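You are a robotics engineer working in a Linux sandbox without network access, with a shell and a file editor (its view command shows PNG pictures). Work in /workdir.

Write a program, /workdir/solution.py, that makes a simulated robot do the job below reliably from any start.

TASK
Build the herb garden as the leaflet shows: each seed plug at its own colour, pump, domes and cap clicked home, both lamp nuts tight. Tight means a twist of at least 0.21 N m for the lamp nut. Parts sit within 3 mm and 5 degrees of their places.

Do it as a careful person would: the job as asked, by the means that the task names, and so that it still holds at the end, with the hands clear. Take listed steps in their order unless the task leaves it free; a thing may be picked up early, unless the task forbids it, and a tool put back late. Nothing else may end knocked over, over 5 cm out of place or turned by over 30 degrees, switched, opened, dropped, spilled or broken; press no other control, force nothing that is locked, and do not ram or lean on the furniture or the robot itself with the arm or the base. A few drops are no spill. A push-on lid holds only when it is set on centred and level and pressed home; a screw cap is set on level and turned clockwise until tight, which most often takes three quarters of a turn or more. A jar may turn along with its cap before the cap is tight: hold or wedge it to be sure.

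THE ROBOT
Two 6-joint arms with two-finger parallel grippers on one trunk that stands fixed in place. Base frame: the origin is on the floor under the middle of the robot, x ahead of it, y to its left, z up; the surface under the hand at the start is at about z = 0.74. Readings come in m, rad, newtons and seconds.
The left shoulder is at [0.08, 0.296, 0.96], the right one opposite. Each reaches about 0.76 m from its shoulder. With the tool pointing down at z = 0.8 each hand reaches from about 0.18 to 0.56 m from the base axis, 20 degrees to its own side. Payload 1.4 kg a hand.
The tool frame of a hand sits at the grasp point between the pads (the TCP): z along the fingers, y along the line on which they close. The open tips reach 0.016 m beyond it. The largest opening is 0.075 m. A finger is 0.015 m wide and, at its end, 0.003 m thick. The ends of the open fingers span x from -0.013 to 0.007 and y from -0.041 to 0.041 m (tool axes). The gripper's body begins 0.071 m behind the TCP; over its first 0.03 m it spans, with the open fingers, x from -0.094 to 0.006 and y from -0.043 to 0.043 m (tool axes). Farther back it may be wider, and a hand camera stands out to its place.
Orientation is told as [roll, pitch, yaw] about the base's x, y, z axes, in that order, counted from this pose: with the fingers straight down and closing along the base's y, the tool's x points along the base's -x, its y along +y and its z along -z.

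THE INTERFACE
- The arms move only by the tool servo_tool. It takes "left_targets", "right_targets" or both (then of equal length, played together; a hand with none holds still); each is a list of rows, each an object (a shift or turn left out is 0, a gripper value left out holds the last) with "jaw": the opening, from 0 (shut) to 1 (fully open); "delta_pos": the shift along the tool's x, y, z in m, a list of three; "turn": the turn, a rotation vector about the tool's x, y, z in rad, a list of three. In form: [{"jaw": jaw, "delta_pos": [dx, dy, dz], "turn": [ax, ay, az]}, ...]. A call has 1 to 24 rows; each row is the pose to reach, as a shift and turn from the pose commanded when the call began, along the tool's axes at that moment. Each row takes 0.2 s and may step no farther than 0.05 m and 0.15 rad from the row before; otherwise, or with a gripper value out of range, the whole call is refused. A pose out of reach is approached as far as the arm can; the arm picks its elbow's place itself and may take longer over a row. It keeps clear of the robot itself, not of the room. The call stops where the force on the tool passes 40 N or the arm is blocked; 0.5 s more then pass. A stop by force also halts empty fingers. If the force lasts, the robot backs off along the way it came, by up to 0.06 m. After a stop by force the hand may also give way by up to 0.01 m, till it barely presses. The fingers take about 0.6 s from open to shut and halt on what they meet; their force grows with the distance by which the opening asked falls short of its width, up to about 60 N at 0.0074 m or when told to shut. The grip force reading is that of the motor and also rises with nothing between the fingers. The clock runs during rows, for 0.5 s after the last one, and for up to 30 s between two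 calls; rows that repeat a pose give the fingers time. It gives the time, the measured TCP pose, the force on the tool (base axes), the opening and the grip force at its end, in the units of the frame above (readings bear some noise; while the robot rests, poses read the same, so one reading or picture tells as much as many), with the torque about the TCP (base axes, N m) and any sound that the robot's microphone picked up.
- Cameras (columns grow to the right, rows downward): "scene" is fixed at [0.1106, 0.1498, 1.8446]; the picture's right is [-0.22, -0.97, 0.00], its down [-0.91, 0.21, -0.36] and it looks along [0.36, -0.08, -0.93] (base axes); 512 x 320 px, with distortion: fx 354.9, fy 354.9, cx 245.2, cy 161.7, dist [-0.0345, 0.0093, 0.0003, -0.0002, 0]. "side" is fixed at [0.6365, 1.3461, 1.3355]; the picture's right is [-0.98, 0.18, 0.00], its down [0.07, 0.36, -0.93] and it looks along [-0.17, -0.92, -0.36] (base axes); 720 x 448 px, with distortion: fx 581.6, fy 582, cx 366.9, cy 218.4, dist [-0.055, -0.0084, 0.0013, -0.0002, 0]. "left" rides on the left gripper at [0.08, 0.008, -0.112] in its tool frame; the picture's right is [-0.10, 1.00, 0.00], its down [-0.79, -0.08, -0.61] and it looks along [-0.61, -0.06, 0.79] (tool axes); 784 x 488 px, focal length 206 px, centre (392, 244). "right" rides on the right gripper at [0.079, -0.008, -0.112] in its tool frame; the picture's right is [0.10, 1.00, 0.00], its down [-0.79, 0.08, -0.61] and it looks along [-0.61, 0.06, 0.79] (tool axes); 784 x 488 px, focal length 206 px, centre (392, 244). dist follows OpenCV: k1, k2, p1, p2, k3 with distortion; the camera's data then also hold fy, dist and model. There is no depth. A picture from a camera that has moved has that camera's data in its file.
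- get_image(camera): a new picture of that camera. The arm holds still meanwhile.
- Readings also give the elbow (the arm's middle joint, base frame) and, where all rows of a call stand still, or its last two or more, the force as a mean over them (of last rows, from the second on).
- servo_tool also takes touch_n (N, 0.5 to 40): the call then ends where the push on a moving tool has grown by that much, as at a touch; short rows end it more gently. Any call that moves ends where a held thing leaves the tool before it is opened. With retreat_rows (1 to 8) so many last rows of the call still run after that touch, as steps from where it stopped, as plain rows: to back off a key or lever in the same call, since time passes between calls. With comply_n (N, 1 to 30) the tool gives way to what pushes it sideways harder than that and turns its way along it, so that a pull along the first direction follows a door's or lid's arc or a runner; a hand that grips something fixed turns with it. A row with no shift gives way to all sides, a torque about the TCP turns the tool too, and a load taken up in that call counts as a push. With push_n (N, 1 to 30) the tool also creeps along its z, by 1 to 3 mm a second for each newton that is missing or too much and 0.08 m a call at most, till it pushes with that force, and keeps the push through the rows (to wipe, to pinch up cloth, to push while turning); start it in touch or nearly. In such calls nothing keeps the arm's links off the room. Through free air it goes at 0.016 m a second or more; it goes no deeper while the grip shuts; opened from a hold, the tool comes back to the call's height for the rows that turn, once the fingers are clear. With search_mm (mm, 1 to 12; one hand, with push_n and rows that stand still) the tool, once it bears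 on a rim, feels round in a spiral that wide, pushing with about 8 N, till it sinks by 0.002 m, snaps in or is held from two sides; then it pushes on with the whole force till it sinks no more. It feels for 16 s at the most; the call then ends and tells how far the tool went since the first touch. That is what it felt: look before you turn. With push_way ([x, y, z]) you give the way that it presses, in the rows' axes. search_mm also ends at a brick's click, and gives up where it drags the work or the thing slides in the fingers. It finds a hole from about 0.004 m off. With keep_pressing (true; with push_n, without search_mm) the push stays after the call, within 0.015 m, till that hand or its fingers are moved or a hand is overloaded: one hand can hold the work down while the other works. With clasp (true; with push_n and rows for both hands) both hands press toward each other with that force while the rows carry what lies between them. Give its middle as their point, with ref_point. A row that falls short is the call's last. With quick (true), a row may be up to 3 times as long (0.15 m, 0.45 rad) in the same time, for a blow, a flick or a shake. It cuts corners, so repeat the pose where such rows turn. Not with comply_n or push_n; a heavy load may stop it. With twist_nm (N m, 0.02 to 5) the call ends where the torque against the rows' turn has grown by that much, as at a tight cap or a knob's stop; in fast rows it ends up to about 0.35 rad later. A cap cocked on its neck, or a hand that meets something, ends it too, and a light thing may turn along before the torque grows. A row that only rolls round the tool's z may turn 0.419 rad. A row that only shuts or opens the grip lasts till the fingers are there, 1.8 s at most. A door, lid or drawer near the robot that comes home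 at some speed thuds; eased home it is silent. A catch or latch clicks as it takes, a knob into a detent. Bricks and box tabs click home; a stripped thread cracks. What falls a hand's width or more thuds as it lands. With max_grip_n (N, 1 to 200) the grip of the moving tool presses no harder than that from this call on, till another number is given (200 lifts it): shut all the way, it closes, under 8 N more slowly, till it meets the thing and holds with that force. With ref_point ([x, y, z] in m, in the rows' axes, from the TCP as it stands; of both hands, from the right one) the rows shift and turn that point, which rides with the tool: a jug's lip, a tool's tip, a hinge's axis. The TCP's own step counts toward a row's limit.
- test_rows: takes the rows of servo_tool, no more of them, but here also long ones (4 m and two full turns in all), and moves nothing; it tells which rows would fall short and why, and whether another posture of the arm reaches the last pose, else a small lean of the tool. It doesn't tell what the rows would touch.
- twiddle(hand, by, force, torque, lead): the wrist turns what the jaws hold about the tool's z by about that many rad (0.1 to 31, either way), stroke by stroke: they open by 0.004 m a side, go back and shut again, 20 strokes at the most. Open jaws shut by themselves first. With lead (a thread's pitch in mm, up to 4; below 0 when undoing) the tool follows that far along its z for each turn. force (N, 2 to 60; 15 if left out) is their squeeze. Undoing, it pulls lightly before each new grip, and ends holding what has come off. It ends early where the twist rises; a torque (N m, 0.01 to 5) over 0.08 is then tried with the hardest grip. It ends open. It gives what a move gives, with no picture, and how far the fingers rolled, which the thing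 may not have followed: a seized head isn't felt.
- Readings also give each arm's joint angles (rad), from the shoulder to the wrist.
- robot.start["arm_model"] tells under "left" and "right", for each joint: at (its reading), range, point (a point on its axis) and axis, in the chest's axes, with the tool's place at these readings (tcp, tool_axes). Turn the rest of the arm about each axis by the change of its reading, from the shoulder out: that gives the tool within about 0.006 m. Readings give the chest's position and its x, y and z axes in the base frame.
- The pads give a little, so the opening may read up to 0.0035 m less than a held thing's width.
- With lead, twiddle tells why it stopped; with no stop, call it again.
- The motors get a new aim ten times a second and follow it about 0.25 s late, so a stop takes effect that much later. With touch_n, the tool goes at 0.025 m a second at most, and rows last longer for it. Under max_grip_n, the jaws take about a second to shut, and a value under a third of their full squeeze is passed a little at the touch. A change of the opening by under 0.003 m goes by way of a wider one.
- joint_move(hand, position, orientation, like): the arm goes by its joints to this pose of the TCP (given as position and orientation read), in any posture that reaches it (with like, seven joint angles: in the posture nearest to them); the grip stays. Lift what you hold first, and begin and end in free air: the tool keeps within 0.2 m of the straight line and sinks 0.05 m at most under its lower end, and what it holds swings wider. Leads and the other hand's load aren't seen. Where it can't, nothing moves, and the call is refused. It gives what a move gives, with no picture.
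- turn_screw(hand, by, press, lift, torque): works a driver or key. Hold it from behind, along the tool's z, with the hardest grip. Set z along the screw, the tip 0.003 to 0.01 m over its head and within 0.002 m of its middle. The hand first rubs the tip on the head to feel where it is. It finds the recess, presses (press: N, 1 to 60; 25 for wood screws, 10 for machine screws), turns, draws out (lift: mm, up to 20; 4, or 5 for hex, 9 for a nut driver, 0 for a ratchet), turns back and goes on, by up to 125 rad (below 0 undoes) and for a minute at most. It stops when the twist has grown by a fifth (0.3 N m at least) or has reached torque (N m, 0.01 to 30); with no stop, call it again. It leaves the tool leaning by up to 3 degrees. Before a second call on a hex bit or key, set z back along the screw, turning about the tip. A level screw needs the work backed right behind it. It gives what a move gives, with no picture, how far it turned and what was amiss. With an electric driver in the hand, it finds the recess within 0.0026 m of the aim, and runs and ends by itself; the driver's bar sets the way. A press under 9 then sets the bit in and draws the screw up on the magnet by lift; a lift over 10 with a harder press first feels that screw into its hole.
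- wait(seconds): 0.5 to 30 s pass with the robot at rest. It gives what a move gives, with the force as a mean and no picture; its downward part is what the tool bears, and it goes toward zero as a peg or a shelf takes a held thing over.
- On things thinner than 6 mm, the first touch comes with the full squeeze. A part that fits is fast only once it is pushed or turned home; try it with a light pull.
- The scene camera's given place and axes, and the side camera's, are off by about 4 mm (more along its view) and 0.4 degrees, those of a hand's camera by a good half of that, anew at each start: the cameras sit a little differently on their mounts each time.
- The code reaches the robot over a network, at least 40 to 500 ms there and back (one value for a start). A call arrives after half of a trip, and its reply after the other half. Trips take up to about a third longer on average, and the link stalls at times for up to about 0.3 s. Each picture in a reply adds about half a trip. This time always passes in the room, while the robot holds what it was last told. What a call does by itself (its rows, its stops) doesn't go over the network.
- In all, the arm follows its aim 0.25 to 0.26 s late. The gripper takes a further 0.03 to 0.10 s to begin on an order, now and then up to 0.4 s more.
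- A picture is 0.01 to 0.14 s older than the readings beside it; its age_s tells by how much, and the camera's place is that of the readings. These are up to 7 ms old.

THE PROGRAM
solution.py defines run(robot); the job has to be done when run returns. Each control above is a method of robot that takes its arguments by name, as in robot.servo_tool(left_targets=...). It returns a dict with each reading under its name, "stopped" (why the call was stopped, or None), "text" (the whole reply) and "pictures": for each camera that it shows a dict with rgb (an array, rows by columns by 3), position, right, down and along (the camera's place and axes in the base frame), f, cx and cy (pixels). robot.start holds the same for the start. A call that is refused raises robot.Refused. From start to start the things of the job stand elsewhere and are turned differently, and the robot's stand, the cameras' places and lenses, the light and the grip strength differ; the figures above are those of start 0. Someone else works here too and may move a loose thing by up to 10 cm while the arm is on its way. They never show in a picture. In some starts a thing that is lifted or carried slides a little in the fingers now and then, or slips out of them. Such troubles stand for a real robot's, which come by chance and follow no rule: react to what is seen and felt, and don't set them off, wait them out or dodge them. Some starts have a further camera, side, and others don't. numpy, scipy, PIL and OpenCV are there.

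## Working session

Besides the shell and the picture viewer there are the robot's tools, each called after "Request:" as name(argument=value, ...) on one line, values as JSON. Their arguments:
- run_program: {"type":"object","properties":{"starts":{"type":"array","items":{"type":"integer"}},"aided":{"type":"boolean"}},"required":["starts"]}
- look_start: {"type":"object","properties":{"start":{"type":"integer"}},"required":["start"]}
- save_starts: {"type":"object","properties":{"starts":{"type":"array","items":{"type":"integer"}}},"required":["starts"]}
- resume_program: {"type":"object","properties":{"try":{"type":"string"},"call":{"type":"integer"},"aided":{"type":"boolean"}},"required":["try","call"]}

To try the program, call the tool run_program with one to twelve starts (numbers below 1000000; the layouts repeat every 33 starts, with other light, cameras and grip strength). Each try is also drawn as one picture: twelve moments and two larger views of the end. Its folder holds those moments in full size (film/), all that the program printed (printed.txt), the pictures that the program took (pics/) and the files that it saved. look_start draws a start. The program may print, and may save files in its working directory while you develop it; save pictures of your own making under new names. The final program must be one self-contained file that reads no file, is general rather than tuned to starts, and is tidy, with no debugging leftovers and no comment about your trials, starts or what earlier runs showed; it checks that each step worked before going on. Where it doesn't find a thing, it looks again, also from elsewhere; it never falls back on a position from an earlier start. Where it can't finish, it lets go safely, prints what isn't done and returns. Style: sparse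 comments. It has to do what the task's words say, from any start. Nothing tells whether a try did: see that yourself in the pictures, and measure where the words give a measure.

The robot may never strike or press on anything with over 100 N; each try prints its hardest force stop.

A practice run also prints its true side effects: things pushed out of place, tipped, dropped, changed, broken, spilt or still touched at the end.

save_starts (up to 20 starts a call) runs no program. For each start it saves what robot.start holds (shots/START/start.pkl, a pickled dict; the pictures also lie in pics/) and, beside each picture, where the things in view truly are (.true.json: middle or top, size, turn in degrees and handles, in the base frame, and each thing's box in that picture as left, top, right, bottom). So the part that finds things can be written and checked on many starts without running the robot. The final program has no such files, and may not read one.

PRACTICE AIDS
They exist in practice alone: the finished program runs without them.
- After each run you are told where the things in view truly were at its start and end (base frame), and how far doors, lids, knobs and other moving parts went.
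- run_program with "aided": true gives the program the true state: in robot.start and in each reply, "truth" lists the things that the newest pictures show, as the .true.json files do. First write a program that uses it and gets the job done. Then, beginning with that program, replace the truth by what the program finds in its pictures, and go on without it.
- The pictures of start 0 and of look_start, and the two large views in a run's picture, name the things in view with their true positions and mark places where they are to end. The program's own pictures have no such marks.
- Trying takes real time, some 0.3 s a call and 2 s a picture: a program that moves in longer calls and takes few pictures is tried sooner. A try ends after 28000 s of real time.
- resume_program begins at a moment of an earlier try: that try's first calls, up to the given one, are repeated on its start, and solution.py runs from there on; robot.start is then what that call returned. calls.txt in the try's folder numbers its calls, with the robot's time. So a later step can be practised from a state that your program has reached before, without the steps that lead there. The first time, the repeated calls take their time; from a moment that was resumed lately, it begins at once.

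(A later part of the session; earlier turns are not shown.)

```bash
cd /workdir && cat src/07_world.py
```

```text
# ---------------------------------------------------------------- finding things

def tint(rgb, dimmest=140):
    total = rgb[..., 0] + rgb[..., 1] + rgb[..., 2] + 20
    return np.log(np.maximum(total, dimmest)), (rgb[..., 0] - rgb[..., 1]) / total, (rgb[..., 1] - rgb[..., 2]) / total


def resemblance(rgb, colour):
    """1 where the colours agree and about 0 for the table's wood."""
    seen, wanted, wood = tint(rgb), tint(np.float32(colour)), tint(np.float32(WOOD))
    hue = (seen[1] - wanted[1]) ** 2 + (seen[2] - wanted[2]) ** 2
    gap = (wood[1] - wanted[1]) ** 2 + (wood[2] - wanted[2]) ** 2
    return np.exp(-hue / np.maximum(0.32 * gap, 0.006) - (seen[0] - wanted[0]) ** 2 / 0.32)


def hollows(view):
    light = tint(np.float32(view.rgb), 0)[0]
    return np.clip(4 * (cv2.blur(light, (31, 31)) - light), 0, 1)


def streaks(view):
    wood = cv2.GaussianBlur(resemblance(view.rgb * view.arm.balance, WOOD), (0, 0), 1)
    return cv2.morphologyEx(wood, cv2.MORPH_BLACKHAT, np.ones((19, 19), np.uint8))


def glints(view):
    blue = cv2.GaussianBlur(np.log(np.float32(view.rgb[..., 2]) + 20), (0, 0), 1)
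    return np.clip(2 * cv2.morphologyEx(blue, cv2.MORPH_TOPHAT, np.ones((13, 13), np.uint8)), 0, 1)


class Slices:
    """Level maps of the table, each the mean of what the views show at one height."""

    def __init__(self, views, bounds, cell, screens=()):
        self.views, self.corner, self.cell, self.screens = views, bounds[0], cell, screens
        self.size = tuple(int(n) for n in (bounds[1] - bounds[0]) / cell)

    def at(self, height, cue):
        total, count = np.zeros((2, *self.size[::-1]), np.float32)
        for view in self.views:
            C, eye = inv(view.T) @ pose((*self.corner, height)), view.T[:3, 3]
            H = view.lens @ (C[:3, (0, 1, 3)] * (self.cell, self.cell, 1))
            warp = functools.partial(cv2.warpPerspective, M=H, dsize=self.size,
                                     flags=cv2.INTER_LINEAR | cv2.WARP_INVERSE_MAP)
            seen = warp(np.uint8(~view.hidden))
            seen &= np.add.outer(H[2, 1] * np.arange(self.size[1]), H[2, 0] * np.arange(self.size[0])) > -H[2, 2]
            for T, shape in self.screens:
                corners = carry(T, shape.corners)
                if height + 5 * MM < corners[:, 2].max() < eye[2] - 0.02:
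                    stretch = (eye[2] - height) / (eye[2] - np.maximum(corners[:, 2:], height))
                    shadow = (eye[:2] + (corners[:, :2] - eye[:2]) * stretch - self.corner) / self.cell
                    cv2.fillConvexPoly(seen, cv2.convexHull(np.int32(shadow.round())), 0)
            total += seen * (warp(cue(view)) if callable(cue) else resemblance(warp(view.rgb) * view.arm.balance, cue))
            count += seen
        return total / (count + 1)

    def candidates(self, kind, rest, floor):
        """How much a part's marks stand out and at which pose, the likeliest first."""
        shape = SHAPES[kind]
        if kind == 'rack':
            marks = [(0.019, hollows, [Solid(WOOD, pocket) for pocket in shape.solids[0].pockets])]
        elif kind == 'tank':
            marks = [(0.069, WHITE, [Solid(WHITE, shape.solids[0].body)])]
        elif kind == 'stand':
            marks = [(level, glints, shape.solids) for level in (0.157, 0.172)]
        elif kind == 'post':
            marks = [(0.011, streaks, shape.solids) if tilt_of(rest) > 1 else (0.16, glints, shape.solids)]
        else:
            level = LEVELS[kind] * MM if tilt_of(rest) < 0.1 else carry(rest, shape.centre)[2]
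            marks = [(level, colour, [s for s in shape.solids if s.colour == colour])
                     for colour in dict.fromkeys(s.colour for s in shape.solids)]
        yaws = np.arange(0, period(kind, rest) * DEG, 2 * self.cell / shape.radius)
        half = int((shape.radius + 0.015) / self.cell)
        y, x = np.mgrid[-half:half + 1, -half:half + 1] * self.cell
        scores = np.zeros((len(yaws), *self.size[::-1]), np.float32)
        for level, cue, solids in marks:
            points = carry(inv(rest), np.c_[x.ravel(), y.ravel(), np.full(x.size, level)])
            inside = Shape(*solids).distance(points).reshape(x.shape) < 0
            if inside.any():
                gap = self.cell * (cv2.distanceTransform(np.uint8(~inside), cv2.DIST_L2, 5) - 0.5)
                around = (gap > 3 * MM) & (gap < 14 * MM)
                picture = self.at(floor + level, cue)
                kernel = np.float32(inside / inside.sum() - around / around.sum())
                for score, yaw in zip(scores, yaws):
                    turned = cv2.warpAffine(kernel, cv2.getRotationMatrix2D((half, half), -yaw / DEG, 1), kernel.shape)
                    score += cv2.filter2D(picture, -1, turned)
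        best = scores.max(0)
        while best.max() > 0.1:
            row, column = np.unravel_index(best.argmax(), best.shape)
            place = self.corner + np.array([column, row]) * self.cell
            dbg2(kind, place, best.max())
            yield best.max(), pose((*place, floor), rz(yaws[scores[:, row, column].argmax()])) @ rest
            cv2.circle(best, (int(column), int(row)), int(0.022 / self.cell), 0, -1)


LEVELS = {'bar': 15.8, 'deck': 4.6, 'basket': 37, 'dome': 24, 'cap': 15, 'nut': 10, 'pump': 24,
          **dict.fromkeys(HERBS, 54)}
# What falls comes to lie nearby: on the table, in the tank or on a low thing, or on top of the tank.
FLOORS = (0, 0.015, 0.07)
BOUNCE = 0.3


def best_views(views, T, shape, others, number):
    def amount(view):
        return Outline(view, T, shape, view.robot() + others).weight.sum() if view.shows(T, shape) else 0
    return sorted(views, key=amount)[:-number - 1:-1]


def likeness(views, T, shape, others, solids=None):
    """How well the views show a shape's own colours where it would be seen."""
    corners = np.vstack([s.body.corners for s in solids or shape.solids])
    points = carry(T, corners.min(0) + np.ptp(corners, axis=0) * (0.5 + 0.45 * np.tanh(DRAWS[:120, :3])))
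    marks = [0]
    for view in views:
        eye, pixels = view.T[:3, 3], view.pixels(carry(inv(view.T), points))
        _, colour, owner = cast([Posed(T, shape)] + view.robot() + others, eye, unit(points - eye))
        seen = (owner == 0) & view.contains(pixels)
        marks.extend(np.nan_to_num(resemblance(view.colours(pixels[None])[0], colour)[seen], nan=0.8))
    return np.mean(marks)


def closedness(views, T):
    """How much denser the glass of a dome looks at its top than at its mouth."""
    disc = 0.012 * np.tanh(DRAWS[:60, :3]) * (1, 1, 0)
    ends = np.array([disc + EZ * SHAPES['dome'].high[2], disc])
    top, mouth = np.mean([resemblance(v.colours(v.pixels(carry(inv(v.T) @ T, ends))), GLASS) for v in views], (0, 2))
    return top - mouth


class Thing(Frame):
    def __init__(self, belief, kind, T, sigma, parent=None):
        super().__init__(belief, T, sigma, parent)
        self.kind, self.shape = kind, SHAPES[kind]

    @property
    def middle(self):
        return carry(self.T, self.shape.centre)

    def denied(self, match, least=SEEN):
        """Whether a view that ought to show it does not."""
        return match.amount > 10 + 1000 * self.shape.radius ** 2 and match.support < least


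class World:
    """The things on the table, as far as they are known."""

    def __init__(self, belief, views):
        self.belief = belief
        self.things, self.changed = [], False
        self.lost, self.fallen, self.misgivings, self.expected = {}, set(), [], None
        slices = Slices(views, np.array([(0.1, -0.9), (1.1, 0.9)]), 5 * MM)
        wood = np.argwhere(cv2.medianBlur(slices.at(TABLE, WOOD), 5) > 0.6)[:, ::-1]
        self.bounds = slices.corner + slices.cell * np.percentile(wood, (0.3, 99.7), axis=0)
        slab = box(*(self.bounds[1] - self.bounds[0]) / MM, -30, -15)
        self.backdrop = Posed(pose((*self.bounds.mean(0), TABLE)), Shape(Solid(WOOD, slab)))

    def all(self, *kinds):
        return [thing for thing in self.things if thing.kind in kinds]

    def the(self, kind):
        if not self.all(kind):
            raise Mishap(f'the {kind} is not to be found')
        return self.all(kind)[0]

    def scene(self, *without):
        return [Posed(thing.T, thing.shape) for thing in self.things if thing not in without] + [self.backdrop]

    def missing(self, kind):
        return max(0, COUNTS.get(kind, 1) - len(self.all(kind)))

    def observe(self, view, thing, least=SEEN):
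        match = observe(view, thing.T, thing.jacobian(), thing.shape, self.scene(thing), least)
        if match.surprise > SURPRISING:
            thing.loosen(0.7 * thing.shape.millimetre)
        return match

    def track(self, view, thing):
        """Measures a thing in a view, and seeks it close by if it is not quite where it was."""
        gain = 0.07 if thing.kind == 'post' else 0.14
        match = self.observe(view, thing, 0.95 - gain)
        if match.support > 0.95 - gain:
            return match
        if thing.parent in self.things:
            self.track(view, thing.parent)
        elif thing.denied(match, 1):
            self.seek(view, thing, max(0.55, match.support + gain))
        return self.observe(view, thing)

    def seek(self, view, thing, least):
        """Shifts a thing, as it can have slid on the table or between the pads, to where a view shows it."""
        held, shape = isinstance(thing.parent, Arm), thing.shape
        others, axes, free = self.scene(thing), pose(thing.middle), 1
        if hanging := held and thing.kind == 'post':
            x, y, _ = thing.parent.T[:3, 1]
            axes, free = pose(thing.parent.T[:3, 3], rz(np.arctan2(-x, y))), np.array([0.6, 0.06, 1, 0.1, 1.3, 0.1])
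        sigmas = [doubt(s, min(12, 0.1 * s / shape.radius)) for s in (2, 4)]
        sigmas += [doubt((1, 1, s), 1) if held else doubt((s, s, 0.5), (0.3, 0.3, min(20, 0.06 * s / shape.radius)))
                   for s in (3, 8)]
        A = adjoint(inv(thing.T) @ axes) * free
        found = max((fit([view], thing.T, shape, A * sigma ** 2 @ A.T, others) for sigma in sigmas),
                    key=lambda found: found.support - (1 if held else 12) * abs((found.T - thing.T)[2, 3]))
        if found.support > least:
            dbg('    sought', thing.kind, '%.2f %.2f' % (least, found.support), difference(thing.T, found.T) / doubt(1, 1))
            step = difference(thing.T, found.T)
            thing.nudge(step)
            sigma = np.minimum(np.repeat(norm(step.reshape(2, 3), axis=1), 3), 3 * shape.millimetre)
            thing.loosen(sigma * free, axes if hanging else None)

    def add(self, kind, T, views):
        shape = SHAPES[kind]
        views = best_views(views, T, shape, self.scene(), 10 if shape.radius > 0.1 else 4)
        sigma, base = np.minimum(doubt(2, (1, 1, 4 * (kind in SYMMETRY))), 1.2 * shape.millimetre), views[0].arm.model.base
        thing = Thing(self.belief, kind, inv(base.T) @ T, sigma, base)
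        thing.attach(None)
        for view in views:
            self.observe(view, thing)
        self.things.append(thing)
        return thing

    def covered(self, *without):
        return [Posed(deck.T, SHAPES['under deck']) for deck in self.all('deck') if deck not in without]

    def floor_under(self, T, shape, *without):
        points, scene = carry(T, np.outer((0.7, 1, 1.3), shape.centre)), self.scene(*without) + self.covered(*without)
        return max(TABLE, *(point[2] - cast(scene, point, -EZ[None])[0][0] for point in points))

    def ground(self, thing, floor):
        """Takes in that a part rests on a level floor."""
        T = levelled(thing.kind, thing.T)
        T = raised(T, floor - carry(T, thing.shape.corners)[:, 2].min())
        for slack in (1, 8)[:1 + (thing.shape.radius > 0.1)]:
            thing.loosen(slack * thing.shape.millimetre * (0, 0, 0.5, 1, 1, 0))
            if thing.pin(T, doubt((FREE, FREE, 0.2), (0.05, 0.05, FREE)), pose(thing.middle)):
                break

    def judge(self, kind, T, views, askew=0.3):
        """Refines a candidate and tells how well it explains the views."""
        shape, others = SHAPES[kind], self.scene()
        views = best_views(views, T, shape, others, 5)
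        A = adjoint(inv(T) @ pose(carry(T, shape.centre)))
        turn = (askew, askew, 0.3 / shape.radius * (kind in SYMMETRY or abs(T[2, 2]) < 0.99))
        for shift, slides in ((9, (0, -0.025, 0.025)), (3, [0]))[int(shape.radius < 0.1):]:
            covariance = A * doubt((shift, shift, max(1, askew / 2) if self.things else 6), turn) ** 2 @ A.T
            match = max((fit(views, T @ pose(EX * slide), shape, covariance, others) for slide in slides),
                        key=lambda match: match.support)
            T = match.T
        alike = likeness(views, T, shape, others) * (kind not in HERBS or self.herb_at(views, T) == kind)
        dbg2('   ', kind, match.T[:3, 3], 'support %.2f alike %.2f amount %d' % (match.support, alike, match.amount))
        return match.support * alike * match.amount / (match.amount + 3 + 2500 * shape.radius ** 2), match.T

    def has_room(self, T, shape):
        points = carry(T, shape.centre + 0.7 * (shape.points - shape.centre))
        for thing in self.things + self.covered():
            local = carry(inv(thing.T), points)
            behind = (local[:, 0] > -0.015) & (np.abs(local[:, 1]) < thing.shape.high[1] + 0.01)
            if (behind if thing.shape is SHAPES['leaflet'] else thing.shape.distance(local) < 0).mean() > 0.15:
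                return False
        return True

    def distrust(self, thing, factor):
        self.misgivings.append((thing.kind, thing.T, factor))

    def trust(self, kind, T):
        """Less than 1 where such a thing was believed to be, but did not prove to be so."""
        return np.prod([factor for other, P, factor in self.misgivings
                        if other == kind and norm((P - T)[:3, 3]) < 0.015 and abs(tilt_of(P) - tilt_of(T)) < 0.5])

    def detect(self, views, kinds, least=0.33, tipped=(), heights=(0,)):
        """Adds the missing things of these kinds that the views show at heights over the table."""
        screens = [Posed(t.T, t.shape) for t in self.all('tank', 'leaflet')]
        judged, table, fallen = [], self.bounds + [[-0.05], [0.03]], heights == FLOORS
        for kind, height in itertools.product(filter(self.missing, kinds), heights):
            shape, wanted = SHAPES[kind], self.missing(kind)
            bounds = np.clip(self.lost[kind] + [[-BOUNCE], [BOUNCE]], *table) if fallen else table
            slices = Slices(views, bounds, (5 if shape.radius > 0.14 else 2.5) * MM, screens * (height == 0))
            for R in [np.eye(3)] + TIPPED.get(kind, []) * (kind in tipped):
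                free = (c for c in slices.candidates(kind, resting(kind, R), TABLE + height) if self.has_room(c[1], shape))
                sure = 0
                for contrast, T in itertools.islice(free, wanted + (4 if kind in SMALL and not fallen else 12)):
                    if shape.radius < 0.1:
                        T = raised(T, self.floor_under(T, shape) - TABLE - height)
                    score, T = self.judge(kind, T, views, 4 if fallen else 0.3)
                    score *= self.trust(kind, T) * {'rack': 3 * contrast, 'post': min(1, 2.5 * contrast)}.get(kind, 1)
                    score *= 1 - 0.5 * (cast(self.scene(), carry(T, shape.centre), -EZ[None])[1] == DARK).all()
                    dbg2('      score', score)
                    judged.append((score, T, kind, height))
                    sure += score > 0.52
                    if sure == wanted:
                        break
        for score, T, kind, height in sorted(judged, key=lambda entry: -entry[0]):
            shape = SHAPES[kind]
            if score > least and self.missing(kind) and self.has_room(T, shape):
                if kind == 'tank':
                    T = T @ pose(R=rz(np.pi * (T[0, 1] < 0)))
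                    T = T @ pose(R=rz(np.pi * (likeness(views, T, shape, [], shape.solids[-1:]) < 0.2)))
                thing = self.add(kind, T, views)
                self.ground(thing, TABLE + height if shape.radius > 0.1 else self.floor_under(thing.T, shape, thing))
                dbg('found', kind, T[:3, 3], '%.2f' % score, round(tilt_of(T) / DEG))

    def reconsider(self, thing, views):
        """Tries every way in which a part could lie against close views of it."""
        def merit(entry):
            score, T = entry
            sunk = floor - carry(T, thing.shape.corners)[:, 2].min()
            score += (0.03 if kind in self.fallen - {'nut'} else 0.1) * T[2, 2]
            if kind == 'dome':
                score += abs(T[2, 2]) * closedness(views, T)
            return score - 30 * max(0, sunk - 3 * MM) + 0.02 * (entry is judged[0])

        kind, middle = thing.kind, thing.middle
        self.things.remove(thing)
        floor = self.floor_under(thing.T, thing.shape)
        if self.expected and self.expected.kind == kind and self.expected.bears(thing, 0.012, 20 * DEG):
            floor = self.expected.T[2, 3]
        starts = placements(kind, (*middle[:2], floor), rests(kind), 20)
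        judged = [self.judge(kind, T, views, 4) for T in [thing.T] + starts]
        for _ in range(2):
            judged += [self.judge(kind, T, views, 10) for score, T in sorted(judged, key=merit)[-3:] if score < 0.55]
        body = thing.shape.solids[0].body.corners.mean(0) if kind in SYMMETRY else thing.shape.centre
        judged.append(self.judge(kind, max(judged, key=merit)[1] @ pose(body, rx(np.pi)) @ pose(-body), views, 4))
        score, T = max(judged, key=merit)
        dbg('reconsidered', kind, 'was %.2f' % judged[0][0], [('%.2f' % s, P[:3, 2].round(1).tolist()) for s, P in sorted(judged, key=merit)[:-7:-1]])
        if score > (0.5 if kind == 'post' else 0.28):
            self.add(kind, T, views)
        else:
            self.distrust(thing, 0.5)

    def herb_at(self, views, T, *without):
        """The herb whose colour the head of a plug shows best."""
        return max(HERBS, key=lambda herb: likeness(views, T, SHAPES[herb], self.scene(*without), SHAPES[herb].solids[1:]))

    def find_leaflet(self, views, spots):
        """The leaflet is the leaning plane that holds most of the spots high over the table."""
        shape = SHAPES['leaflet']
        spots = spots[(np.abs(spots - (0.85, 0, 0.9)) < (0.2, 0.45, 0.07)).all(1)]
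        feet = [(spots @ rz(yaw)) - np.outer(spots[:, 2] - TABLE, EX * 150 / 260) for yaw in np.arange(-20, 21) * DEG]
        k = np.argmin([np.median(np.abs(f[:, 0] - np.median(f[:, 0]))) for f in feet])
        x = np.median(feet[k][:, 0])
        y = np.percentile(feet[k][np.abs(feet[k][:, 0] - x) < 0.01, 1], (1, 99)).mean()
        T = pose(R=rz((k - 20) * DEG)) @ pose((x, y, TABLE))
        match = max((fit(views, T @ pose(EY * y), shape, np.diag(doubt((4, 10, 0), (0, 0, 1)) ** 2), self.scene())
                     for y in (-0.04, -0.02, 0, 0.02, 0.04)), key=lambda match: match.support)
        dbg('leaflet', T[:3, 3], difference(T, match.T), match.support)
        self.things.append(Thing(self.belief, 'leaflet', match.T, 0))

    def survey(self, views, spots=None):
        for kind in ('deck', 'bar', 'tank'):
            self.detect(views, [kind])
        if self.missing('leaflet'):
            self.find_leaflet(views, spots)
        self.detect(views, ['rack'])
        if self.missing('holder'):
            self.detect(views, ['stand'], 0.45)
        for stand in self.all('stand'):
            self.things.remove(stand)
            self.things.append(Thing(self.belief, 'holder', np.eye(4), 0, stand))
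            self.things.extend(Thing(self.belief, 'post', pose(at), doubt(0.4, (0.5, 0.5, 2)), stand) for at in STORED)
        self.detect(views, SMALL, 0.42, self.lost)
        self.detect(views, SMALL, 0.42, {*self.lost, *HERBS})
        self.detect(views, ['post'], 0.5, self.lost)
        self.detect(views, ['deck'], 0.4, heights=[0.069])
        self.detect(views, [kind for kind in ('post', *SMALL) if kind in self.lost], 0.17, self.lost, FLOORS)
        self.detect(views, SMALL, 0.27, {*self.lost, *HERBS})

    def lose(self, thing):
        self.things, self.changed = [other for other in self.things if other is not thing], True
        self.lost[thing.kind] = thing.middle[:2]
        if thing.middle[2] > TABLE + 0.035:
            self.fallen.add(thing.kind)

    def review(self, views):
        """Checks that the things are still where they were, and seeks those that are not."""
        for thing in self.all('tank', 'deck', 'bar', 'post', *SMALL):
            if thing.parent not in self.things:
                best = best_views(views, thing.T, thing.shape, self.scene(thing), 3)
                matches = [match for match in (self.track(view, thing) for view in best) if thing.denied(match, 1)]
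                gone = matches and np.median([match.support for match in matches]) < SEEN
                doubtful = thing.shape.radius < 0.1 and self.trust(thing.kind, thing.T) < 1
                if (gone or doubtful) and not any(other.parent is thing for other in self.things):
                    dbg('gone', thing.kind)
                    self.lose(thing)
                elif thing.shape.radius > 0.1 and thing.T[2, 3] < TABLE + 0.01:
                    self.ground(thing, TABLE)
        if self.expected and self.missing(self.expected.kind):
            score, T = self.judge(self.expected.kind, self.expected.T, views)
            dbg('in its seat?', score)
            if score > 0.33:
                self.add(self.expected.kind, T, views)
        self.survey(views)
        self.changed = False
```

```bash
cd /workdir && cat src/08_arm.py src/09_motion.py
```

```text
# ---------------------------------------------------------------- arms

class Mishap(Exception):
    """A step did not go as it should."""


class Surprise(Mishap):
    """A closer look calls for another plan; nothing has been touched."""


class Arm:
    """One arm: what it was told, what it reads and where its hand truly is."""

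    FRICTION = np.array([8.5, 8, 6.5, 7.5, 13, 13]) / 1000
    STIFFNESS = np.array([80, 80, 80, 10, 10, 10])

    def __init__(self, robot, belief, side):
        self.side, self.sign = side, SIDES[side]
        self.model = ArmModel(belief, side)
        self.posture = self.held = None
        self.shut, self.adrift, self.troubles = False, False, []
        self.balance = np.ones(3, np.float32)
        self.drag = np.array([self.FRICTION, self.FRICTION])
        self.aim = self.command = self.angles(robot.start)
        self.read(robot.start)
        picture = robot.get_image(camera=side)['pictures'][side]
        lens = pose(picture['position'], rot(rotvec(np.c_[picture['right'], picture['down'], picture['along']])))
        self.camera = Frame(belief, inv(shoulder(side) @ forward(self.aim)) @ lens, doubt((1.6, 2, 3), 0.22), self)

    def mirrored(self, q):
        """The left arm's joint angles, turned into this arm's."""
        return np.array(q) * (self.sign, 1, 1, 1, self.sign, self.sign)

    def angles(self, reply):
        """The joint readings, made finer by the tool's position, which is told with more digits."""
        q = reply[self.side + '_joint angles']
        q = self.mirrored([-q[0], q[1], q[3], q[4], q[5] - np.pi / 2, q[6]])
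        miss = reply[self.side + '_position'] - (shoulder(self.side) @ forward(q))[:3, 3]
        return q + 0.3 * np.linalg.pinv(levers(q)[:3]) @ miss

    def told(self, q):
        self.command, self.aim = q, q - self.bearing(q)

    def read(self, reply):
        q = self.angles(reply)
        self.width, self.squeeze = reply[self.side + '_width'], reply[self.side + '_gripper_force']
        self.twist = reply[self.side + '_wrist_torque'][2]
        if not self.posture or (q != self.posture.q).any():
            drive = np.clip((self.aim - q) / (0.5 * self.friction(q, 1)), -1, 1)
            drive[4] = np.clip(drive[4] - self.model.weight(q)[4] / 0.06, -1, 1)
            self.posture = Posture(self.model, q, drive, self.posture)
            self.q = q - self.model.backlash.value * drive

    @property
    def T(self):
        return self.posture.T

    @property
    def laden(self):
        """Whether the part that it took is still between the fingers."""
        return self.held and self.width > 4 * MM

    def jacobian(self):
        return self.posture.jacobian()

    def levers(self, point):
        return levers(self.posture.angles, carry(inv(self.T), point))

    def predict(self, q):
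        return self.model.base.T @ forward(q + self.model.error(q) + self.posture.value)

    def trunk_gap(self, q):
        """How far the hand is from the space that the robot keeps clear round its trunk."""
        T, balls = shoulder(self.side) @ forward(q), hand_balls(0.06)
        x, y, z = carry(T, balls[:, :3]).T
        gaps = np.maximum(np.minimum(np.maximum(x - 0.175, z - 0.865), x - 0.115), np.abs(y) - 0.475)
        return (gaps - balls[:, 3] - 0.01 * (balls[:, 3] > 0)).min()

    def reach(self, T, margin=0.07):
        """Rough joint angles for a pose of the hand, or None."""
        true = inverse(inv(self.model.base.T) @ T)
        q = None if true is None else true - self.model.offset.value
        if joint_margin(q) >= margin and (T[0, 3] > 0.38 or self.trunk_gap(q) > 0.1 * margin - 0.005):
            return q
        return None

    def solve(self, T):
        q = self.reach(T, 0)
        if q is None:
            raise Mishap('a pose is out of reach')
        true = q + self.model.offset.value - self.posture.value
        for _ in range(4):
            q = true - self.model.error(q)
        return q

    def line(self, T, step=0.012, turn=0.08):
        """Joint angles along the straight way to a pose."""
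        start = self.T
        twist = difference(start, T)
        count = int(max(norm(twist[:3]) / step, norm(twist[3:]) / turn)) + 1
        return [self.solve(start @ small(twist * (k + 1) / count)) for k in range(count)]

    def friction(self, q, way):
        """How far each joint stays behind its aim when it goes one way or the other."""
        return way * (np.where(way > 0, *self.drag) + 0.1 * np.abs(self.model.weight(q)) / self.STIFFNESS)

    def learn(self, way):
        """Corrects the friction by where the joints stopped."""
        excess = np.clip(way * (self.aim - self.q - self.friction(self.q, way)), -0.012, 0.012)
        self.drag = np.clip(self.drag + 0.3 * excess * [way > 0, way < 0], 0, 0.04)

    def lead(self, way):
        """Aims that run ahead of a way by as much as friction holds each joint back."""
        strain, aims = (self.aim - self.q) / self.friction(self.q, 1), []
        for before, q in zip([self.q] + way, way):
            strain = np.clip(0.4 * np.clip(strain, -1, 1) + (q - before) / 0.002, -1, 1)
            aims.append(q + self.friction(q, strain))
        return aims

    def bearing(self, q):
        """What has to be added to an aim to bear the load."""
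        return WEIGHTS.get(self.held and self.held.kind, 0) * levers(q)[2] / self.STIFFNESS

    def pushing(self, q, force, point):
        """The aim at which the arm, held at q, pushes through a point of the room."""
        give = force @ levers(q + self.model.offset.value, carry(inv(self.predict(q)), point))[:3] / self.STIFFNESS
        return q + give + self.friction(q, np.clip(give / 0.02, -1, 1)) * (0, 1, 1, 0, 0, 0)


def rows_needed(start, end, shift, turn):
    for count in itertools.count(max(1, int(np.abs(end - start).max() / turn / 2))):
        poses = [forward(q) for q in np.linspace(start, end, count + 1)]
        steps = np.array([difference(a, b) for a, b in zip(poses, poses[1:])])
        if norm(steps[:, :3], axis=1).max() <= shift and norm(steps[:, 3:], axis=1).max() <= turn:
            return count


def sweep(*corners):
    """Joint angles from the first corner through the others, a row apart and slower toward the end."""
    way = [q for a, b in zip(corners, corners[1:]) for q in np.linspace(a, b, rows_needed(a, b, 0.035, 0.12), False)]
    return way[1:] + [way[-1] + share * (corners[-1] - way[-1]) for share in (0.65, 0.93, 1)]


def settling(way):
    """Rows to stand still after a way: a nearly stretched arm is slow to come to rest."""
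    delay = 7 / (np.array(way)[::-1, 2] - STRAIGHT)
    return max(1, int((np.abs(delay - delay[0]) - np.arange(len(way))).max()) - 1)


class Body:
    """Both arms and the calls that drive them."""

    def __init__(self, robot):
        self.robot = robot
        self.belief, self.clicked = Belief(), False
        self.arms = self.left, self.right = [Arm(robot, self.belief, side) for side in SIDES]

    def play(self, ways, width=None, **options):
        """Sends the arms through their aims, side by side. Tells whether they got to the end."""
        jaw = {} if width is None else {'jaw': float(np.clip(width / OPEN, 0, 1))}
        ways = {arm: [q + arm.bearing(q) for q in way] for arm, way in ways.items()}
        for arm in ways if jaw else ():
            arm.shut = width == 0
        rows, pace = [np.array([arm.command for arm in ways])], 3 if options.get('quick') else 1
        for k in range(max(map(len, ways.values()))):
            aims = np.clip([way[min(k, len(way) - 1)] for way in ways.values()], JOINT_LOW - 0.02, JOINT_HIGH + 0.02)
            count = max(rows_needed(a, b, 0.049 * pace, 0.148 * pace) for a, b in zip(rows[-1], aims))
            rows.extend(np.linspace(rows[-1], aims, count + 1)[1:])
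        for first in range(1, len(rows), 24):
            part = dict(zip(ways, np.swapaxes(rows[first:first + 24], 0, 1)))
            for arm, aims in part.items():
                steps = [difference(forward(arm.command), forward(q)).round(7).tolist() for q in aims]
                options[arm.side + '_targets'] = [dict(delta_pos=step[:3], turn=step[3:], **jaw) for step in steps]
            reply = self.robot.servo_tool(**options)
            for sound in re.findall('snap|pop', reply['text'].partition('heard:')[2]):
                self.clicked = sound == 'snap'
            dbg_reply(reply)
            halted = bool(reply['stopped']) or 'hand out of reach' in reply['text']
            for arm in self.arms:
                arm.adrift |= halted
                if halted or arm in ways:
                    arm.told(arm.angles(reply) if halted else part[arm][-1])
                arm.read(reply)
            for arm in self.arms:
                if arm.adrift:
                    self.stand_still(arm, reply)
            if halted:
                return False
        return True

    def stand_still(self, arm, reply):
        """After a stop an arm's commanded pose is not quite known; this makes it the one that the arm reads."""
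        with contextlib.suppress(self.robot.Refused):
            rested = self.robot.joint_move(hand=arm.side, position=reply[arm.side + '_position'],
                                           orientation=reply[arm.side + '_orientation'],
                                           like=reply[arm.side + '_joint angles'])
            arm.told(arm.angles(reply))
            arm.read(rested)
            arm.adrift = bool(rested['stopped'])
            dbg('    resynced', arm.side, rested['stopped'])

    def other(self, arm):
        return self.left if arm is self.right else self.right

    def picture(self, arm):
        return View(arm, self.other(arm), self.robot.get_image(camera=arm.side)['pictures'][arm.side])
# ---------------------------------------------------------------- moving and looking

HOME = (0.45, 0.0, 1.35, 1.45, 0, 0)
SURVEY = [(0.0, 0.12, 1.27, 1.48, 0.0, 0.0), (0.68, 0.47, 1.07, 1.46, -0.28, -0.9), (0.4, 0.7, 0.72, 1.36, -0.12, -0.9),
          (-0.15, 0.7, 0.72, 1.36, -0.22, 0.41), (-0.71, 0.72, 0.73, 1.21, 0.25, -0.4),
          (-0.61, 0.41, 1.23, 1.4, 0.1, 0.9), (0.06, 0.16, 1.54, 1.06, 0.0, 0.0)]
VARIANTS = [(0, 0, 0, 0, 0, 0), (0.12, -0.1, 0.12, -0.1, 0, 0.4), (0.22, 0.04, -0.06, -0.15, 0, -0.4)]
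ROOMY = 0.03


def clearance(balls, things, floor=TABLE):
    """The least gap between each set of balls and the things or the table."""
    points, radii = balls[..., :3].reshape(-1, 3), balls[..., 3].ravel()
    bottoms = points[:, 2] - radii
    gaps = np.minimum(bottoms - floor, ROOMY)
    for thing in things:
        T, shape = thing.T, thing.shape
        corners = carry(T, shape.corners)
        low, high = corners.min(0), corners.max(0)
        near = np.flatnonzero(bottoms < high[2] + ROOMY)
        for k in (1, 0):
            near = near[np.abs(points[near, k] - (low[k] + high[k]) / 2) < (high[k] - low[k]) / 2 + radii[near] + ROOMY]
        if len(near):
            gaps[near] = np.minimum(gaps[near], shape.distance(carry(inv(T), points[near])) - radii[near])
    return gaps.reshape(balls.shape[:-1]).min(-1)


def arm_balls(arm, q, width):
    T, points, _ = linkage(q + arm.model.offset.value)
    balls = hand_balls(round(width, 3))
    centres = np.vstack([carry(T, balls[:, :3]), np.linspace(points[3], points[2], 7)])
    return np.c_[carry(arm.model.base.T, centres), np.r_[balls[:, 3], 0.05, [0.04] * 6]]


def shape_balls(T, shape):
    return np.c_[carry(T, shape.points), np.zeros(len(shape.points))]


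class Mover(Body):
    """Moves the arms clear of the things and keeps track of these."""

    world = None

    def tour(self, variant=0):
        """Pictures from all over the table; each variant looks from somewhere else."""
        views, twist = [], np.array(VARIANTS[variant])
        low_posts = sum(post.T[2, 3] < TABLE + 0.015 for post in self.world.all('post')) if self.world else 2
        height = 0.07 * (low_posts < 2)
        for stops in zip(SURVEY, SURVEY[:1] + SURVEY[-2:0:-1] + SURVEY[-1:]):
            goals = {arm: lifted(arm.mirrored(q + twist), height) for arm, q in zip(self.arms, stops)}
            self.follow({arm: sweep(arm.q, q) for arm, q in goals.items()})
            views.extend(self.picture(arm) for arm in self.arms)
        return views

    def survey(self):
        """Calibrates the arms and finds the things."""
        views = self.tour()
        for arm in self.arms:
            own = [view for view in views if view.arm is arm]
            balance_colours(own)
            calibrate_mount(own)
        spots = calibrate(self.belief, views)
        self.world = World(self.belief, views)
        self.world.survey(views, spots)
        if any(map(self.world.missing, KINDS)):
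            self.world.survey(views + self.tour(1), spots)

    def resurvey(self, *wanted):
        """Finds out what has moved, and looks from elsewhere too while a wanted thing is missing."""
        self.withdraw(self.arms)
        views = []
        for variant in range(len(VARIANTS)):
            del views[:-2 * len(SURVEY)]
            views += self.tour(variant)
            self.world.review(views)
            dbg_tour(self, views)
            if not any(map(self.world.missing, wanted)):
                break

    def obstacles(self, *without):
        return [thing for thing in self.world.things if thing not in without] if self.world else []

    def gaps(self, arm, way, width):
        balls = np.array([arm_balls(arm, q, width) for q in way])
        if arm.held:
            load = [shape_balls(arm.predict(q) @ arm.held.local, arm.held.shape) for q in way]
            balls = np.concatenate([balls, load], axis=1)
        travel = np.r_[0, np.cumsum(norm(np.diff(balls[..., :3], axis=0), axis=2).mean(1))]
        trunk = [min(5 * arm.trunk_gap(q) + 0.02, ROOMY) for q in way]
        return np.minimum(clearance(balls, self.obstacles(arm.held)), trunk), travel

    def route(self, arm, goal, width):
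        """The lowest way to a posture that keeps clear of everything."""
        def escapes(q):
            for inward, rise in itertools.product((0, 0.05, 0.1), (0, 0.04, 0.09, 0.15, 0.22)):
                yield rise + 8 * inward, [q] + [lifted(q, 0.01, inward)] * (inward > 0) + [lifted(q, rise, inward)] * (rise > 0)

        tried = []
        for (_, out), (_, back) in sorted(itertools.product(escapes(arm.q), escapes(goal)), key=lambda p: p[0][0] + p[1][0]):
            way = sweep(*out, *back[::-1])
            fine = [arm.q] + [q for a, b in zip([arm.q] + way, way) for q in ((a + b) / 2, b)]
            gaps, travel = self.gaps(arm, fine, max(width, arm.width))
            needed = np.minimum(gaps[0] + 0.15 * travel, gaps[-1] + 0.15 * (travel[-1] - travel)) - MM
            tried.append(((gaps - np.minimum(needed, 0.025)).min(), gaps.min() - min(gaps[0], gaps[-1], 0.008), way))
            slack, _, way = max(tried, key=lambda entry: entry[0])
            if slack >= -0.004 * (len(tried) // 25):
                dbg_route(slack, len(tried))
                return way
            if len(tried) == 74:
                break
        slack, loss, way = max(tried, key=lambda entry: entry[0] + entry[1])
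        dbg_route(slack, 99)
        if loss < -4 * MM:
            raise Mishap('there is no free way for the arm')
        return way

    def follow(self, ways, width=None, **options):
        aims = {arm: arm.lead(way) for arm, way in ways.items()}
        rest = max(settling([arm.q] + way) for arm, way in ways.items())
        if not self.play({arm: way + way[-1:] * rest for arm, way in aims.items()}, width, **options):
            raise Mishap('a move was stopped')

    def withdraw(self, arms):
        ways = {arm: self.route(arm, arm.mirrored(HOME), 0) for arm in arms
                if np.abs(arm.q - arm.mirrored(HOME)).max() > 0.1}
        if ways:
            self.follow(ways)

    def go(self, goals, width=None):
        """Moves arms to postures; an arm with no goal gets out of the way first."""
        self.withdraw([arm for arm in self.arms if arm not in goals])
        self.follow({arm: self.route(arm, q, width or 0) for arm, q in goals.items()}, width)

    def glide(self, goals, step=0.012, **options):
        """Moves hands straight to poses."""
        self.follow({arm: arm.line(T, step) for arm, T in goals.items()}, **options)

    def rise(self, arms, height):
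        """Lifts hands straight up, or as nearly so as they can."""
        ways = {}
        for arm in arms:
            try:
                ways[arm] = arm.line(raised(arm.T, height))
            except Mishap:
                ways[arm] = [lifted(arm.q, share * height) for share in (0.25, 0.5, 0.75, 1)]
        self.follow(ways)

    def jaws(self, arms, width):
        """Sets the opening of grippers on slack arms."""
        self.play({arm: [arm.q] * 2 for arm in arms}, width)

    def shut(self, arms, force):
        """Closes grippers on slack arms till they squeeze; the lighter the squeeze, the longer that takes."""
        ways = {arm: [arm.q] * (2 + int(100 / force)) for arm in arms}
        for _ in range(4):
            self.play(ways, 0, max_grip_n=force)
            if min(arm.squeeze for arm in arms) > 0.5 * force:
                break

    def trim(self, goals, points, turning):
        """Takes out small level errors at a point of each hand with the wrist, which sticks least."""
        rows, ways = {}, {}
        for arm, T in goals.items():
            now, point, count = arm.T, carry(inv(arm.T), points[arm]), 2 + turning
            miss = np.r_[(carry(T, point) - carry(now, point))[:2], rotvec(T[:3, :3] @ now[:3, :3].T)[2]]
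            step = np.zeros(6)
            step[3:3 + count] = np.linalg.solve(levers(arm.posture.angles, point)[[0, 1, 5][:count], 3:3 + count],
                                                miss[:count])
            way = ways[arm] = np.sign(step) * (np.abs(step) > 0.0015)
            slack, friction = arm.q + np.clip(arm.aim - arm.q, -0.002, 0.002) * (way == 0), arm.friction(arm.q, way)
            run_up, aim = slack - friction - 0.012 * way, slack + step + friction
            rows[arm] = [run_up, run_up, aim - 0.01 * way, aim, aim]
            dbg_trim(arm, step)
        if not self.play(rows):
            raise Mishap('a move was stopped')
        for arm, way in ways.items():
            arm.learn(way)

    def glance(self, arm, *without):
        """Takes a picture and corrects the belief by the nearest things in it."""
        view, world = self.picture(arm), self.world
        eye = view.T[:3, 3]
        marks = [t for t in self.obstacles(*without) if t.kind != 'leaflet' and view.shows(t.T, t.shape)]
        for mark in sorted(marks, key=lambda t: norm(t.middle - eye) - t.shape.radius)[:4]:
            match = world.observe(view, mark)
            dbg_mark(mark, match)
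            world.changed |= mark.kind in SMALL and not mark.parent and match.amount > 30 and 0 < match.support < 0.3
        return view

    def look(self, arm, *things):
        """Tells how well each thing shows in a new picture."""
        view = self.glance(arm, *things)
        matches = [self.world.track(view, thing) for thing in things]
        dbg_view(self, view, things, matches)
        return matches
```

```bash
cd /workdir && cat src/10_grasps.py
```

```text
# ---------------------------------------------------------------- choosing grasps

Grip = namedtuple('Grip', 'widths tips force')
Hold = namedtuple('Hold', 'cost arm lean azimuth width G')


def all_round(width):
    return dict.fromkeys(range(0, 360, 15), width)


# A part's width (mm) at each turn of the hand about it, the height of the fingertips on it, and the squeeze.
GRIPS = {'basket': Grip(all_round(33), 41.5, 20), 'dome': Grip(all_round(39.8), 12, 45),
         'cap': Grip(all_round(35.6), 4.5, 50), 'nut': Grip(all_round(31.5), 3.5, 25),
         'deck': Grip(all_round(26.6), 8, 50), 'pump': Grip({0: 31.7, 90: 39.7, 180: 31.7, 270: 39.7}, 11, 55),
         'post': Grip(dict.fromkeys((0, 90, 180, 270), 15.8), 122, 50), 'bar': Grip({0: 48, 180: 48}, 3, 30),
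         'tank': Grip({90: 37, 270: 37}, 55, 35), **dict.fromkeys(HERBS, Grip(all_round(24), 48.5, 20))}
LEANS = (0, 10, 20, 30, 40, 50, 57)
STEEP_LEANS = (-45, -38, 63, 70)
SPARE = 0.014
PAD = np.array([0.5, 0, 10]) * MM


@functools.lru_cache(maxsize=None)
def grasp_pose(kind, lean, azimuth):
    """The hand's pose in a part's axes."""
    tips = max(6.1 * np.sin(lean * DEG), -4.2 * np.sin(lean * DEG)) + 6 * max(np.cos(lean * DEG), 0)
    return pose(EZ * (GRIPS[kind].tips + tips) * MM, rz(azimuth * DEG) @ ry(-lean * DEG) @ DOWN) @ pose(-PAD)


def makeshifts(thing):
    """Poorer grips, each with its flaw and width: high up with the very fingertips, or on the ends of a lying part."""
    kind, shape, T = thing.kind, thing.shape, thing.T
    widths, tips, _ = GRIPS[kind]
    if tilt_of(T) < 0.5:
        widths = widths if kind in SYMMETRY else dict.fromkeys(range(0, 360, 5), widths[0])
        higher = np.clip(shape.high[2] - (tips + 10.5) * MM, 0, 0.011)
        for azimuth, width in widths.items():
            yield 0, width * MM, [raised(grasp_pose(kind, lean, azimuth), higher) for lean in (10, 25, 44, 50, 55, 60, 70)]
        for azimuth in range(0, 360, 30) if kind == 'pump' else ():
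            yield 2, 7.2 * MM, [raised(grasp_pose(kind, lean, azimuth), 0.018) for lean in LEANS[:3]]
        return
    yaw = np.arctan2(T[1, 2], T[0, 2]) if tilt_of(T) < 2.6 else yaw_of(T)
    for turn, rise, slide in itertools.product(range(0, 360, 90), (0, 3, 6), (0, -0.5, 0.5)):
        frame = pose(thing.middle + rise * MM * EZ + slide * shape.centre[2] * T[:3, 2], rz(yaw + turn * DEG))
        x, y, _ = carry(inv(frame) @ T, shape.points).T
        y = y[np.abs(x) < np.abs(x).min() + 8 * MM]
        if np.ptp(y) < OPEN - SPARE and abs(y.min() + y.max()) < 4 * MM:
            grips = [inv(T) @ frame @ pose(R=ry(-lean * DEG) @ DOWN) @ pose(-PAD) for lean in LEANS]
            yield 0.5 * rise + abs(slide), np.ptp(y), grips


def hover_height(kind):
    return max(0.03, SHAPES[kind].high[2] - GRIPS[kind].tips * MM + 0.012)


def awkwardness(q, T, gap, room):
    lean = 180 - tilt_of(T) / DEG
    return (abs(lean - 10) / 15 + (q[5] / 1.2) ** 2 + 2 * abs(q[4]) + 6 * max(0, 0.9 - q[2])
            + 6 * max(0, 0.2 - joint_margin(q)) + 500 * max(0, 0.008 - gap) + 150 * max(0, 0.02 - room))


def matching(kind, picks, puts):
    """The cheapest pair of holds that are one and the same grip on a part."""
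    def grip(hold):
        return hold.arm, hold.lean, hold.azimuth % SYMMETRY.get(kind, 1)

    cheapest = {grip(put): put for put in sorted(puts, key=lambda put: -put.cost)}
    pairs = [(pick, cheapest.get(grip(pick))) for pick in picks]
    return min(((pick.cost + put.cost, pick, put) for pick, put in pairs if put), key=lambda p: p[0], default=None)


def leading_to(kind, stations, puts):
    """The stations from which a part can go on to one of the puts, with the cost of that added to their holds."""
    return [(T, [hold._replace(cost=hold.cost + pair[0]) for hold in holds])
            for T, holds in stations if (pair := matching(kind, holds, puts or holds))]


def handovers(kind, picks, stations):
    """The cost, the pick and the pose for each station to which one of the picks can bring a part."""
    return [(*pair[:2], T) for T, holds in stations if (pair := matching(kind, picks, holds))]


class Planner(Mover):
    """Decides how to hold a part, and where to set it down between two grips."""

    def rate(self, arm, poses, width, rise, things, margin=0.07):
        """The cost of each pose of the hand; infinite where it can't come down there from above."""
        costs, usable = np.full(len(poses), np.inf), []
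        for k, T in enumerate(poses):
            above = arm.reach(raised(T, rise), margin)
            q = None if above is None else arm.reach(T, margin)
            if q is not None:
                usable.append((k, above, arm_balls(arm, q, width)))
        if usable:
            balls = np.array([entry[2] for entry in usable])
            body = np.hstack([balls[:, balls[0, :, 3] > 0] + (0, 0, height, 0) for height in (0.02, 0.06)])
            for (k, above, _), gap, room in zip(usable, clearance(balls, things, TABLE - MM), clearance(body, things, 0)):
                if gap > 1.5 * MM:
                    shunned = sum(np.exp(-(norm(above - q) / 0.4) ** 2) for q in arm.troubles)
                    cramped = poses[k][0, 3] < 0.33 and max(0, 0.012 - arm.trunk_gap(arm.reach(poses[k], 0)))
                    costs[k] = awkwardness(above, poses[k], gap, room) + 2 * shunned + 200 * cramped
        return costs

    def holds(self, thing, T, leans=LEANS, arms=None, at=(0, 0, 0), rise=0, without=()):
        """The ways to hold a part that lies at this pose, the best first."""
        kind, found = thing.kind, []
        widths, things = GRIPS[kind].widths, self.obstacles(thing, *without)
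        for arm, width in itertools.product(arms or self.arms, set(widths.values())):
            grips = [(lean, azimuth, pose(at) @ grasp_pose(kind, lean, azimuth))
                     for lean in leans for azimuth in widths if widths[azimuth] == width]
            grips = [grip for grip in grips if abs(T[2] @ grip[2][:, 1]) < 0.3 and T[2] @ grip[2][:, 2] < -0.3]
            costs = self.rate(arm, [T @ G for _, _, G in grips], width * MM + SPARE, max(rise, hover_height(kind)), things)
            found += [Hold(cost + 10 * abs(T[2] @ G[:, 1]), arm, lean, azimuth, width * MM, G)
                      for cost, (lean, azimuth, G) in zip(costs, grips) if cost < np.inf]
        return sorted(found, key=lambda hold: hold.cost)

    def any_holds(self, thing, T, *without):
        leans = LEANS + STEEP_LEANS + tuple(range(80, 315, 10) if tilt_of(T) > 0.5 else ())
        return self.holds(thing, T, leans, without=without)

    def inspect(self, thing):
        """Finds out how a small part lies, from close by and from several sides."""
        poses = [pose(thing.middle + 0.05 * EZ) @ grasp_pose('nut', lean, azimuth)
                 for lean in (10, 25, 40, 55) for azimuth in range(0, 360, 20)]
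        arm, costs = min(((arm, self.rate(arm, poses, OPEN, 0, self.obstacles())) for arm in self.arms),
                         key=lambda entry: np.sort(entry[1])[:8].clip(max=20).sum())
        views = []
        while len(views) < 3 and costs.min() < np.inf:
            T = poses[costs.argmin()]
            costs[[other[:3, 1] @ T[:3, 1] > 0.6 for other in poses]] = np.inf
            self.go({arm: arm.solve(T)}, OPEN)
            views.append(self.glance(arm, thing))
        if views:
            self.world.reconsider(thing, views)

    def spots(self, thing, arms, reserved, handy=0.37):
        """Free places for a part, the handiest first."""
        world = self.world
        if thing.kind == 'deck':
            yield carry(world.the('tank').T, EZ * SHAPES['tank'].high[2])
            return
        low, high = world.bounds
        places = np.array(list(itertools.product(*map(np.arange, low + 0.04, high - 0.04, (0.01, 0.01)), [TABLE])))
        for bar in world.all('bar'):
            if thing.kind not in ('nut', 'post') and not bar.parent:
                places = np.vstack([places, carry(bar.T, np.linspace((-0.12, 0, 0.0158), (0.12, 0, 0.0158), 25))])
        room = np.full(len(places), 1.0)
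        for other in (*self.obstacles(thing), *reserved):
            outside = np.abs(carry(inv(other.T), places) - other.shape.centre) - (other.shape.high - other.shape.centre)
            level = np.maximum(outside, 0) * norm(other.T[:2, :3], axis=0)
            room = np.minimum(room, norm(level, axis=1) + (other.shape is SHAPES['bar']) * (places[:, 2] > TABLE + 0.01))
        cost = 2 * norm(places - thing.middle, axis=1) + 50 * np.maximum(0, 0.065 - room)
        for arm in arms:
            cost += 10 * np.maximum(0, np.abs(norm(places[:, :2] - shoulder(arm.side)[:2, 3], axis=1) - handy) - 0.07)
        cost[room < 0.032] = np.inf
        while cost.min() < np.inf:
            place = places[cost.argmin()]
            cost[norm(places - place, axis=1) < 0.04] = np.inf
            yield place

    def stretch(self, thing, reserved):
        """A makeshift hold on a part that is all but out of reach or hemmed in, and a handier pose for it."""
        kind, things, holds = thing.kind, self.obstacles(thing), []
        for arm, (flaw, width, grips) in itertools.product(self.arms, makeshifts(thing)):
            costs = self.rate(arm, [thing.T @ G for G in grips], width + SPARE, hover_height(kind), things, 0.002)
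            holds += [Hold(cost + flaw, arm, None, None, width, G) for cost, G in zip(costs, grips) if cost < np.inf]
        R = levelled(kind, thing.T)[:3, :3]
        for hold in sorted(holds, key=lambda hold: hold.cost)[:1]:
            for place in itertools.islice(self.spots(thing, [hold.arm], reserved, 0.5), 25):
                poses = [pose(place) @ resting(kind, rz(yaw * DEG) @ R) for yaw in range(-60, 61, 10)]
                costs = self.rate(hold.arm, [T @ hold.G for T in poses], hold.width + SPARE, 0.03, things)
                costs[clearance(np.array([shape_balls(raised(T, 0.01), thing.shape) for T in poses]), things, 0) < 9 * MM] = np.inf
                if costs.min() < np.inf and self.any_holds(thing, poses[costs.argmin()]):
                    dbg('stretch', hold.G[:3, 3], hold.arm.solve(thing.T @ hold.G))
                    return hold, poses[costs.argmin()]
        self.world.distrust(thing, 0.9)
        raise Mishap(f'the {kind} cannot be gripped where it is')

    def stations(self, thing, place, turns):
        """Each pose in which a part could be set down at a place, with the holds on it there."""
        return [(T, self.any_holds(thing, T)) for T in placements(thing.kind, place, turns, 30)]

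    def turning_stations(self, thing, arms, reserved):
        """Stations near and far for righting a part; one that can roll is not laid on the bar."""
        turns = [R for R in rests(thing.kind) if tilt_of(R) < tilt_of(thing.T) + 0.8]
        for near, handy in itertools.product(dict.fromkeys((arms, arms[:1])), (0.3, 0.42, 0.54)):
            places = (place for place in self.spots(thing, near, reserved, handy)
                      if thing.kind in SYMMETRY or place[2] < TABLE + 0.01)
            for place in itertools.islice(places, 2):
                yield from self.stations(thing, place, turns)

    def plan(self, thing, puts, reserved=()):
        """The hold with which to pick a part up, and where to set it down unless it can go straight to a put."""
        kind, picks = thing.kind, self.any_holds(thing, thing.T)
        if not picks:
            return self.stretch(thing, reserved)
        direct = matching(kind, picks, puts)
        if direct and not reserved:
            return direct[1], None
        arms, stations, options = tuple(dict.fromkeys(hold.arm for hold in picks[:1] + puts[:1])), [], []
        tipped, onward = tilt_of(thing.T) > 0.5, puts
        for place in itertools.islice(self.spots(thing, arms, reserved), 5 if tipped else 25):
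            stations += self.stations(thing, place, [np.eye(3)])
            options = handovers(kind, picks, leading_to(kind, stations, puts))
            if len(options) >= 3:
                break
        if tipped and not options:
            stations += self.turning_stations(thing, arms, reserved)
            for _ in range(5):
                useful = leading_to(kind, stations, onward)
                options = options or sorted(handovers(kind, picks, useful), key=lambda option: option[0])
                onward = puts + [hold for _, holds in useful for hold in holds]
        if options:
            return options[np.argmin([cost + 0.3 * k for k, (cost, _, _) in enumerate(options)])][1:]
        if reserved and puts:
            return self.plan(thing, [], reserved)
        self.world.distrust(thing, 0.9)
        raise Mishap(f'there is no place to set the {kind} down')
```

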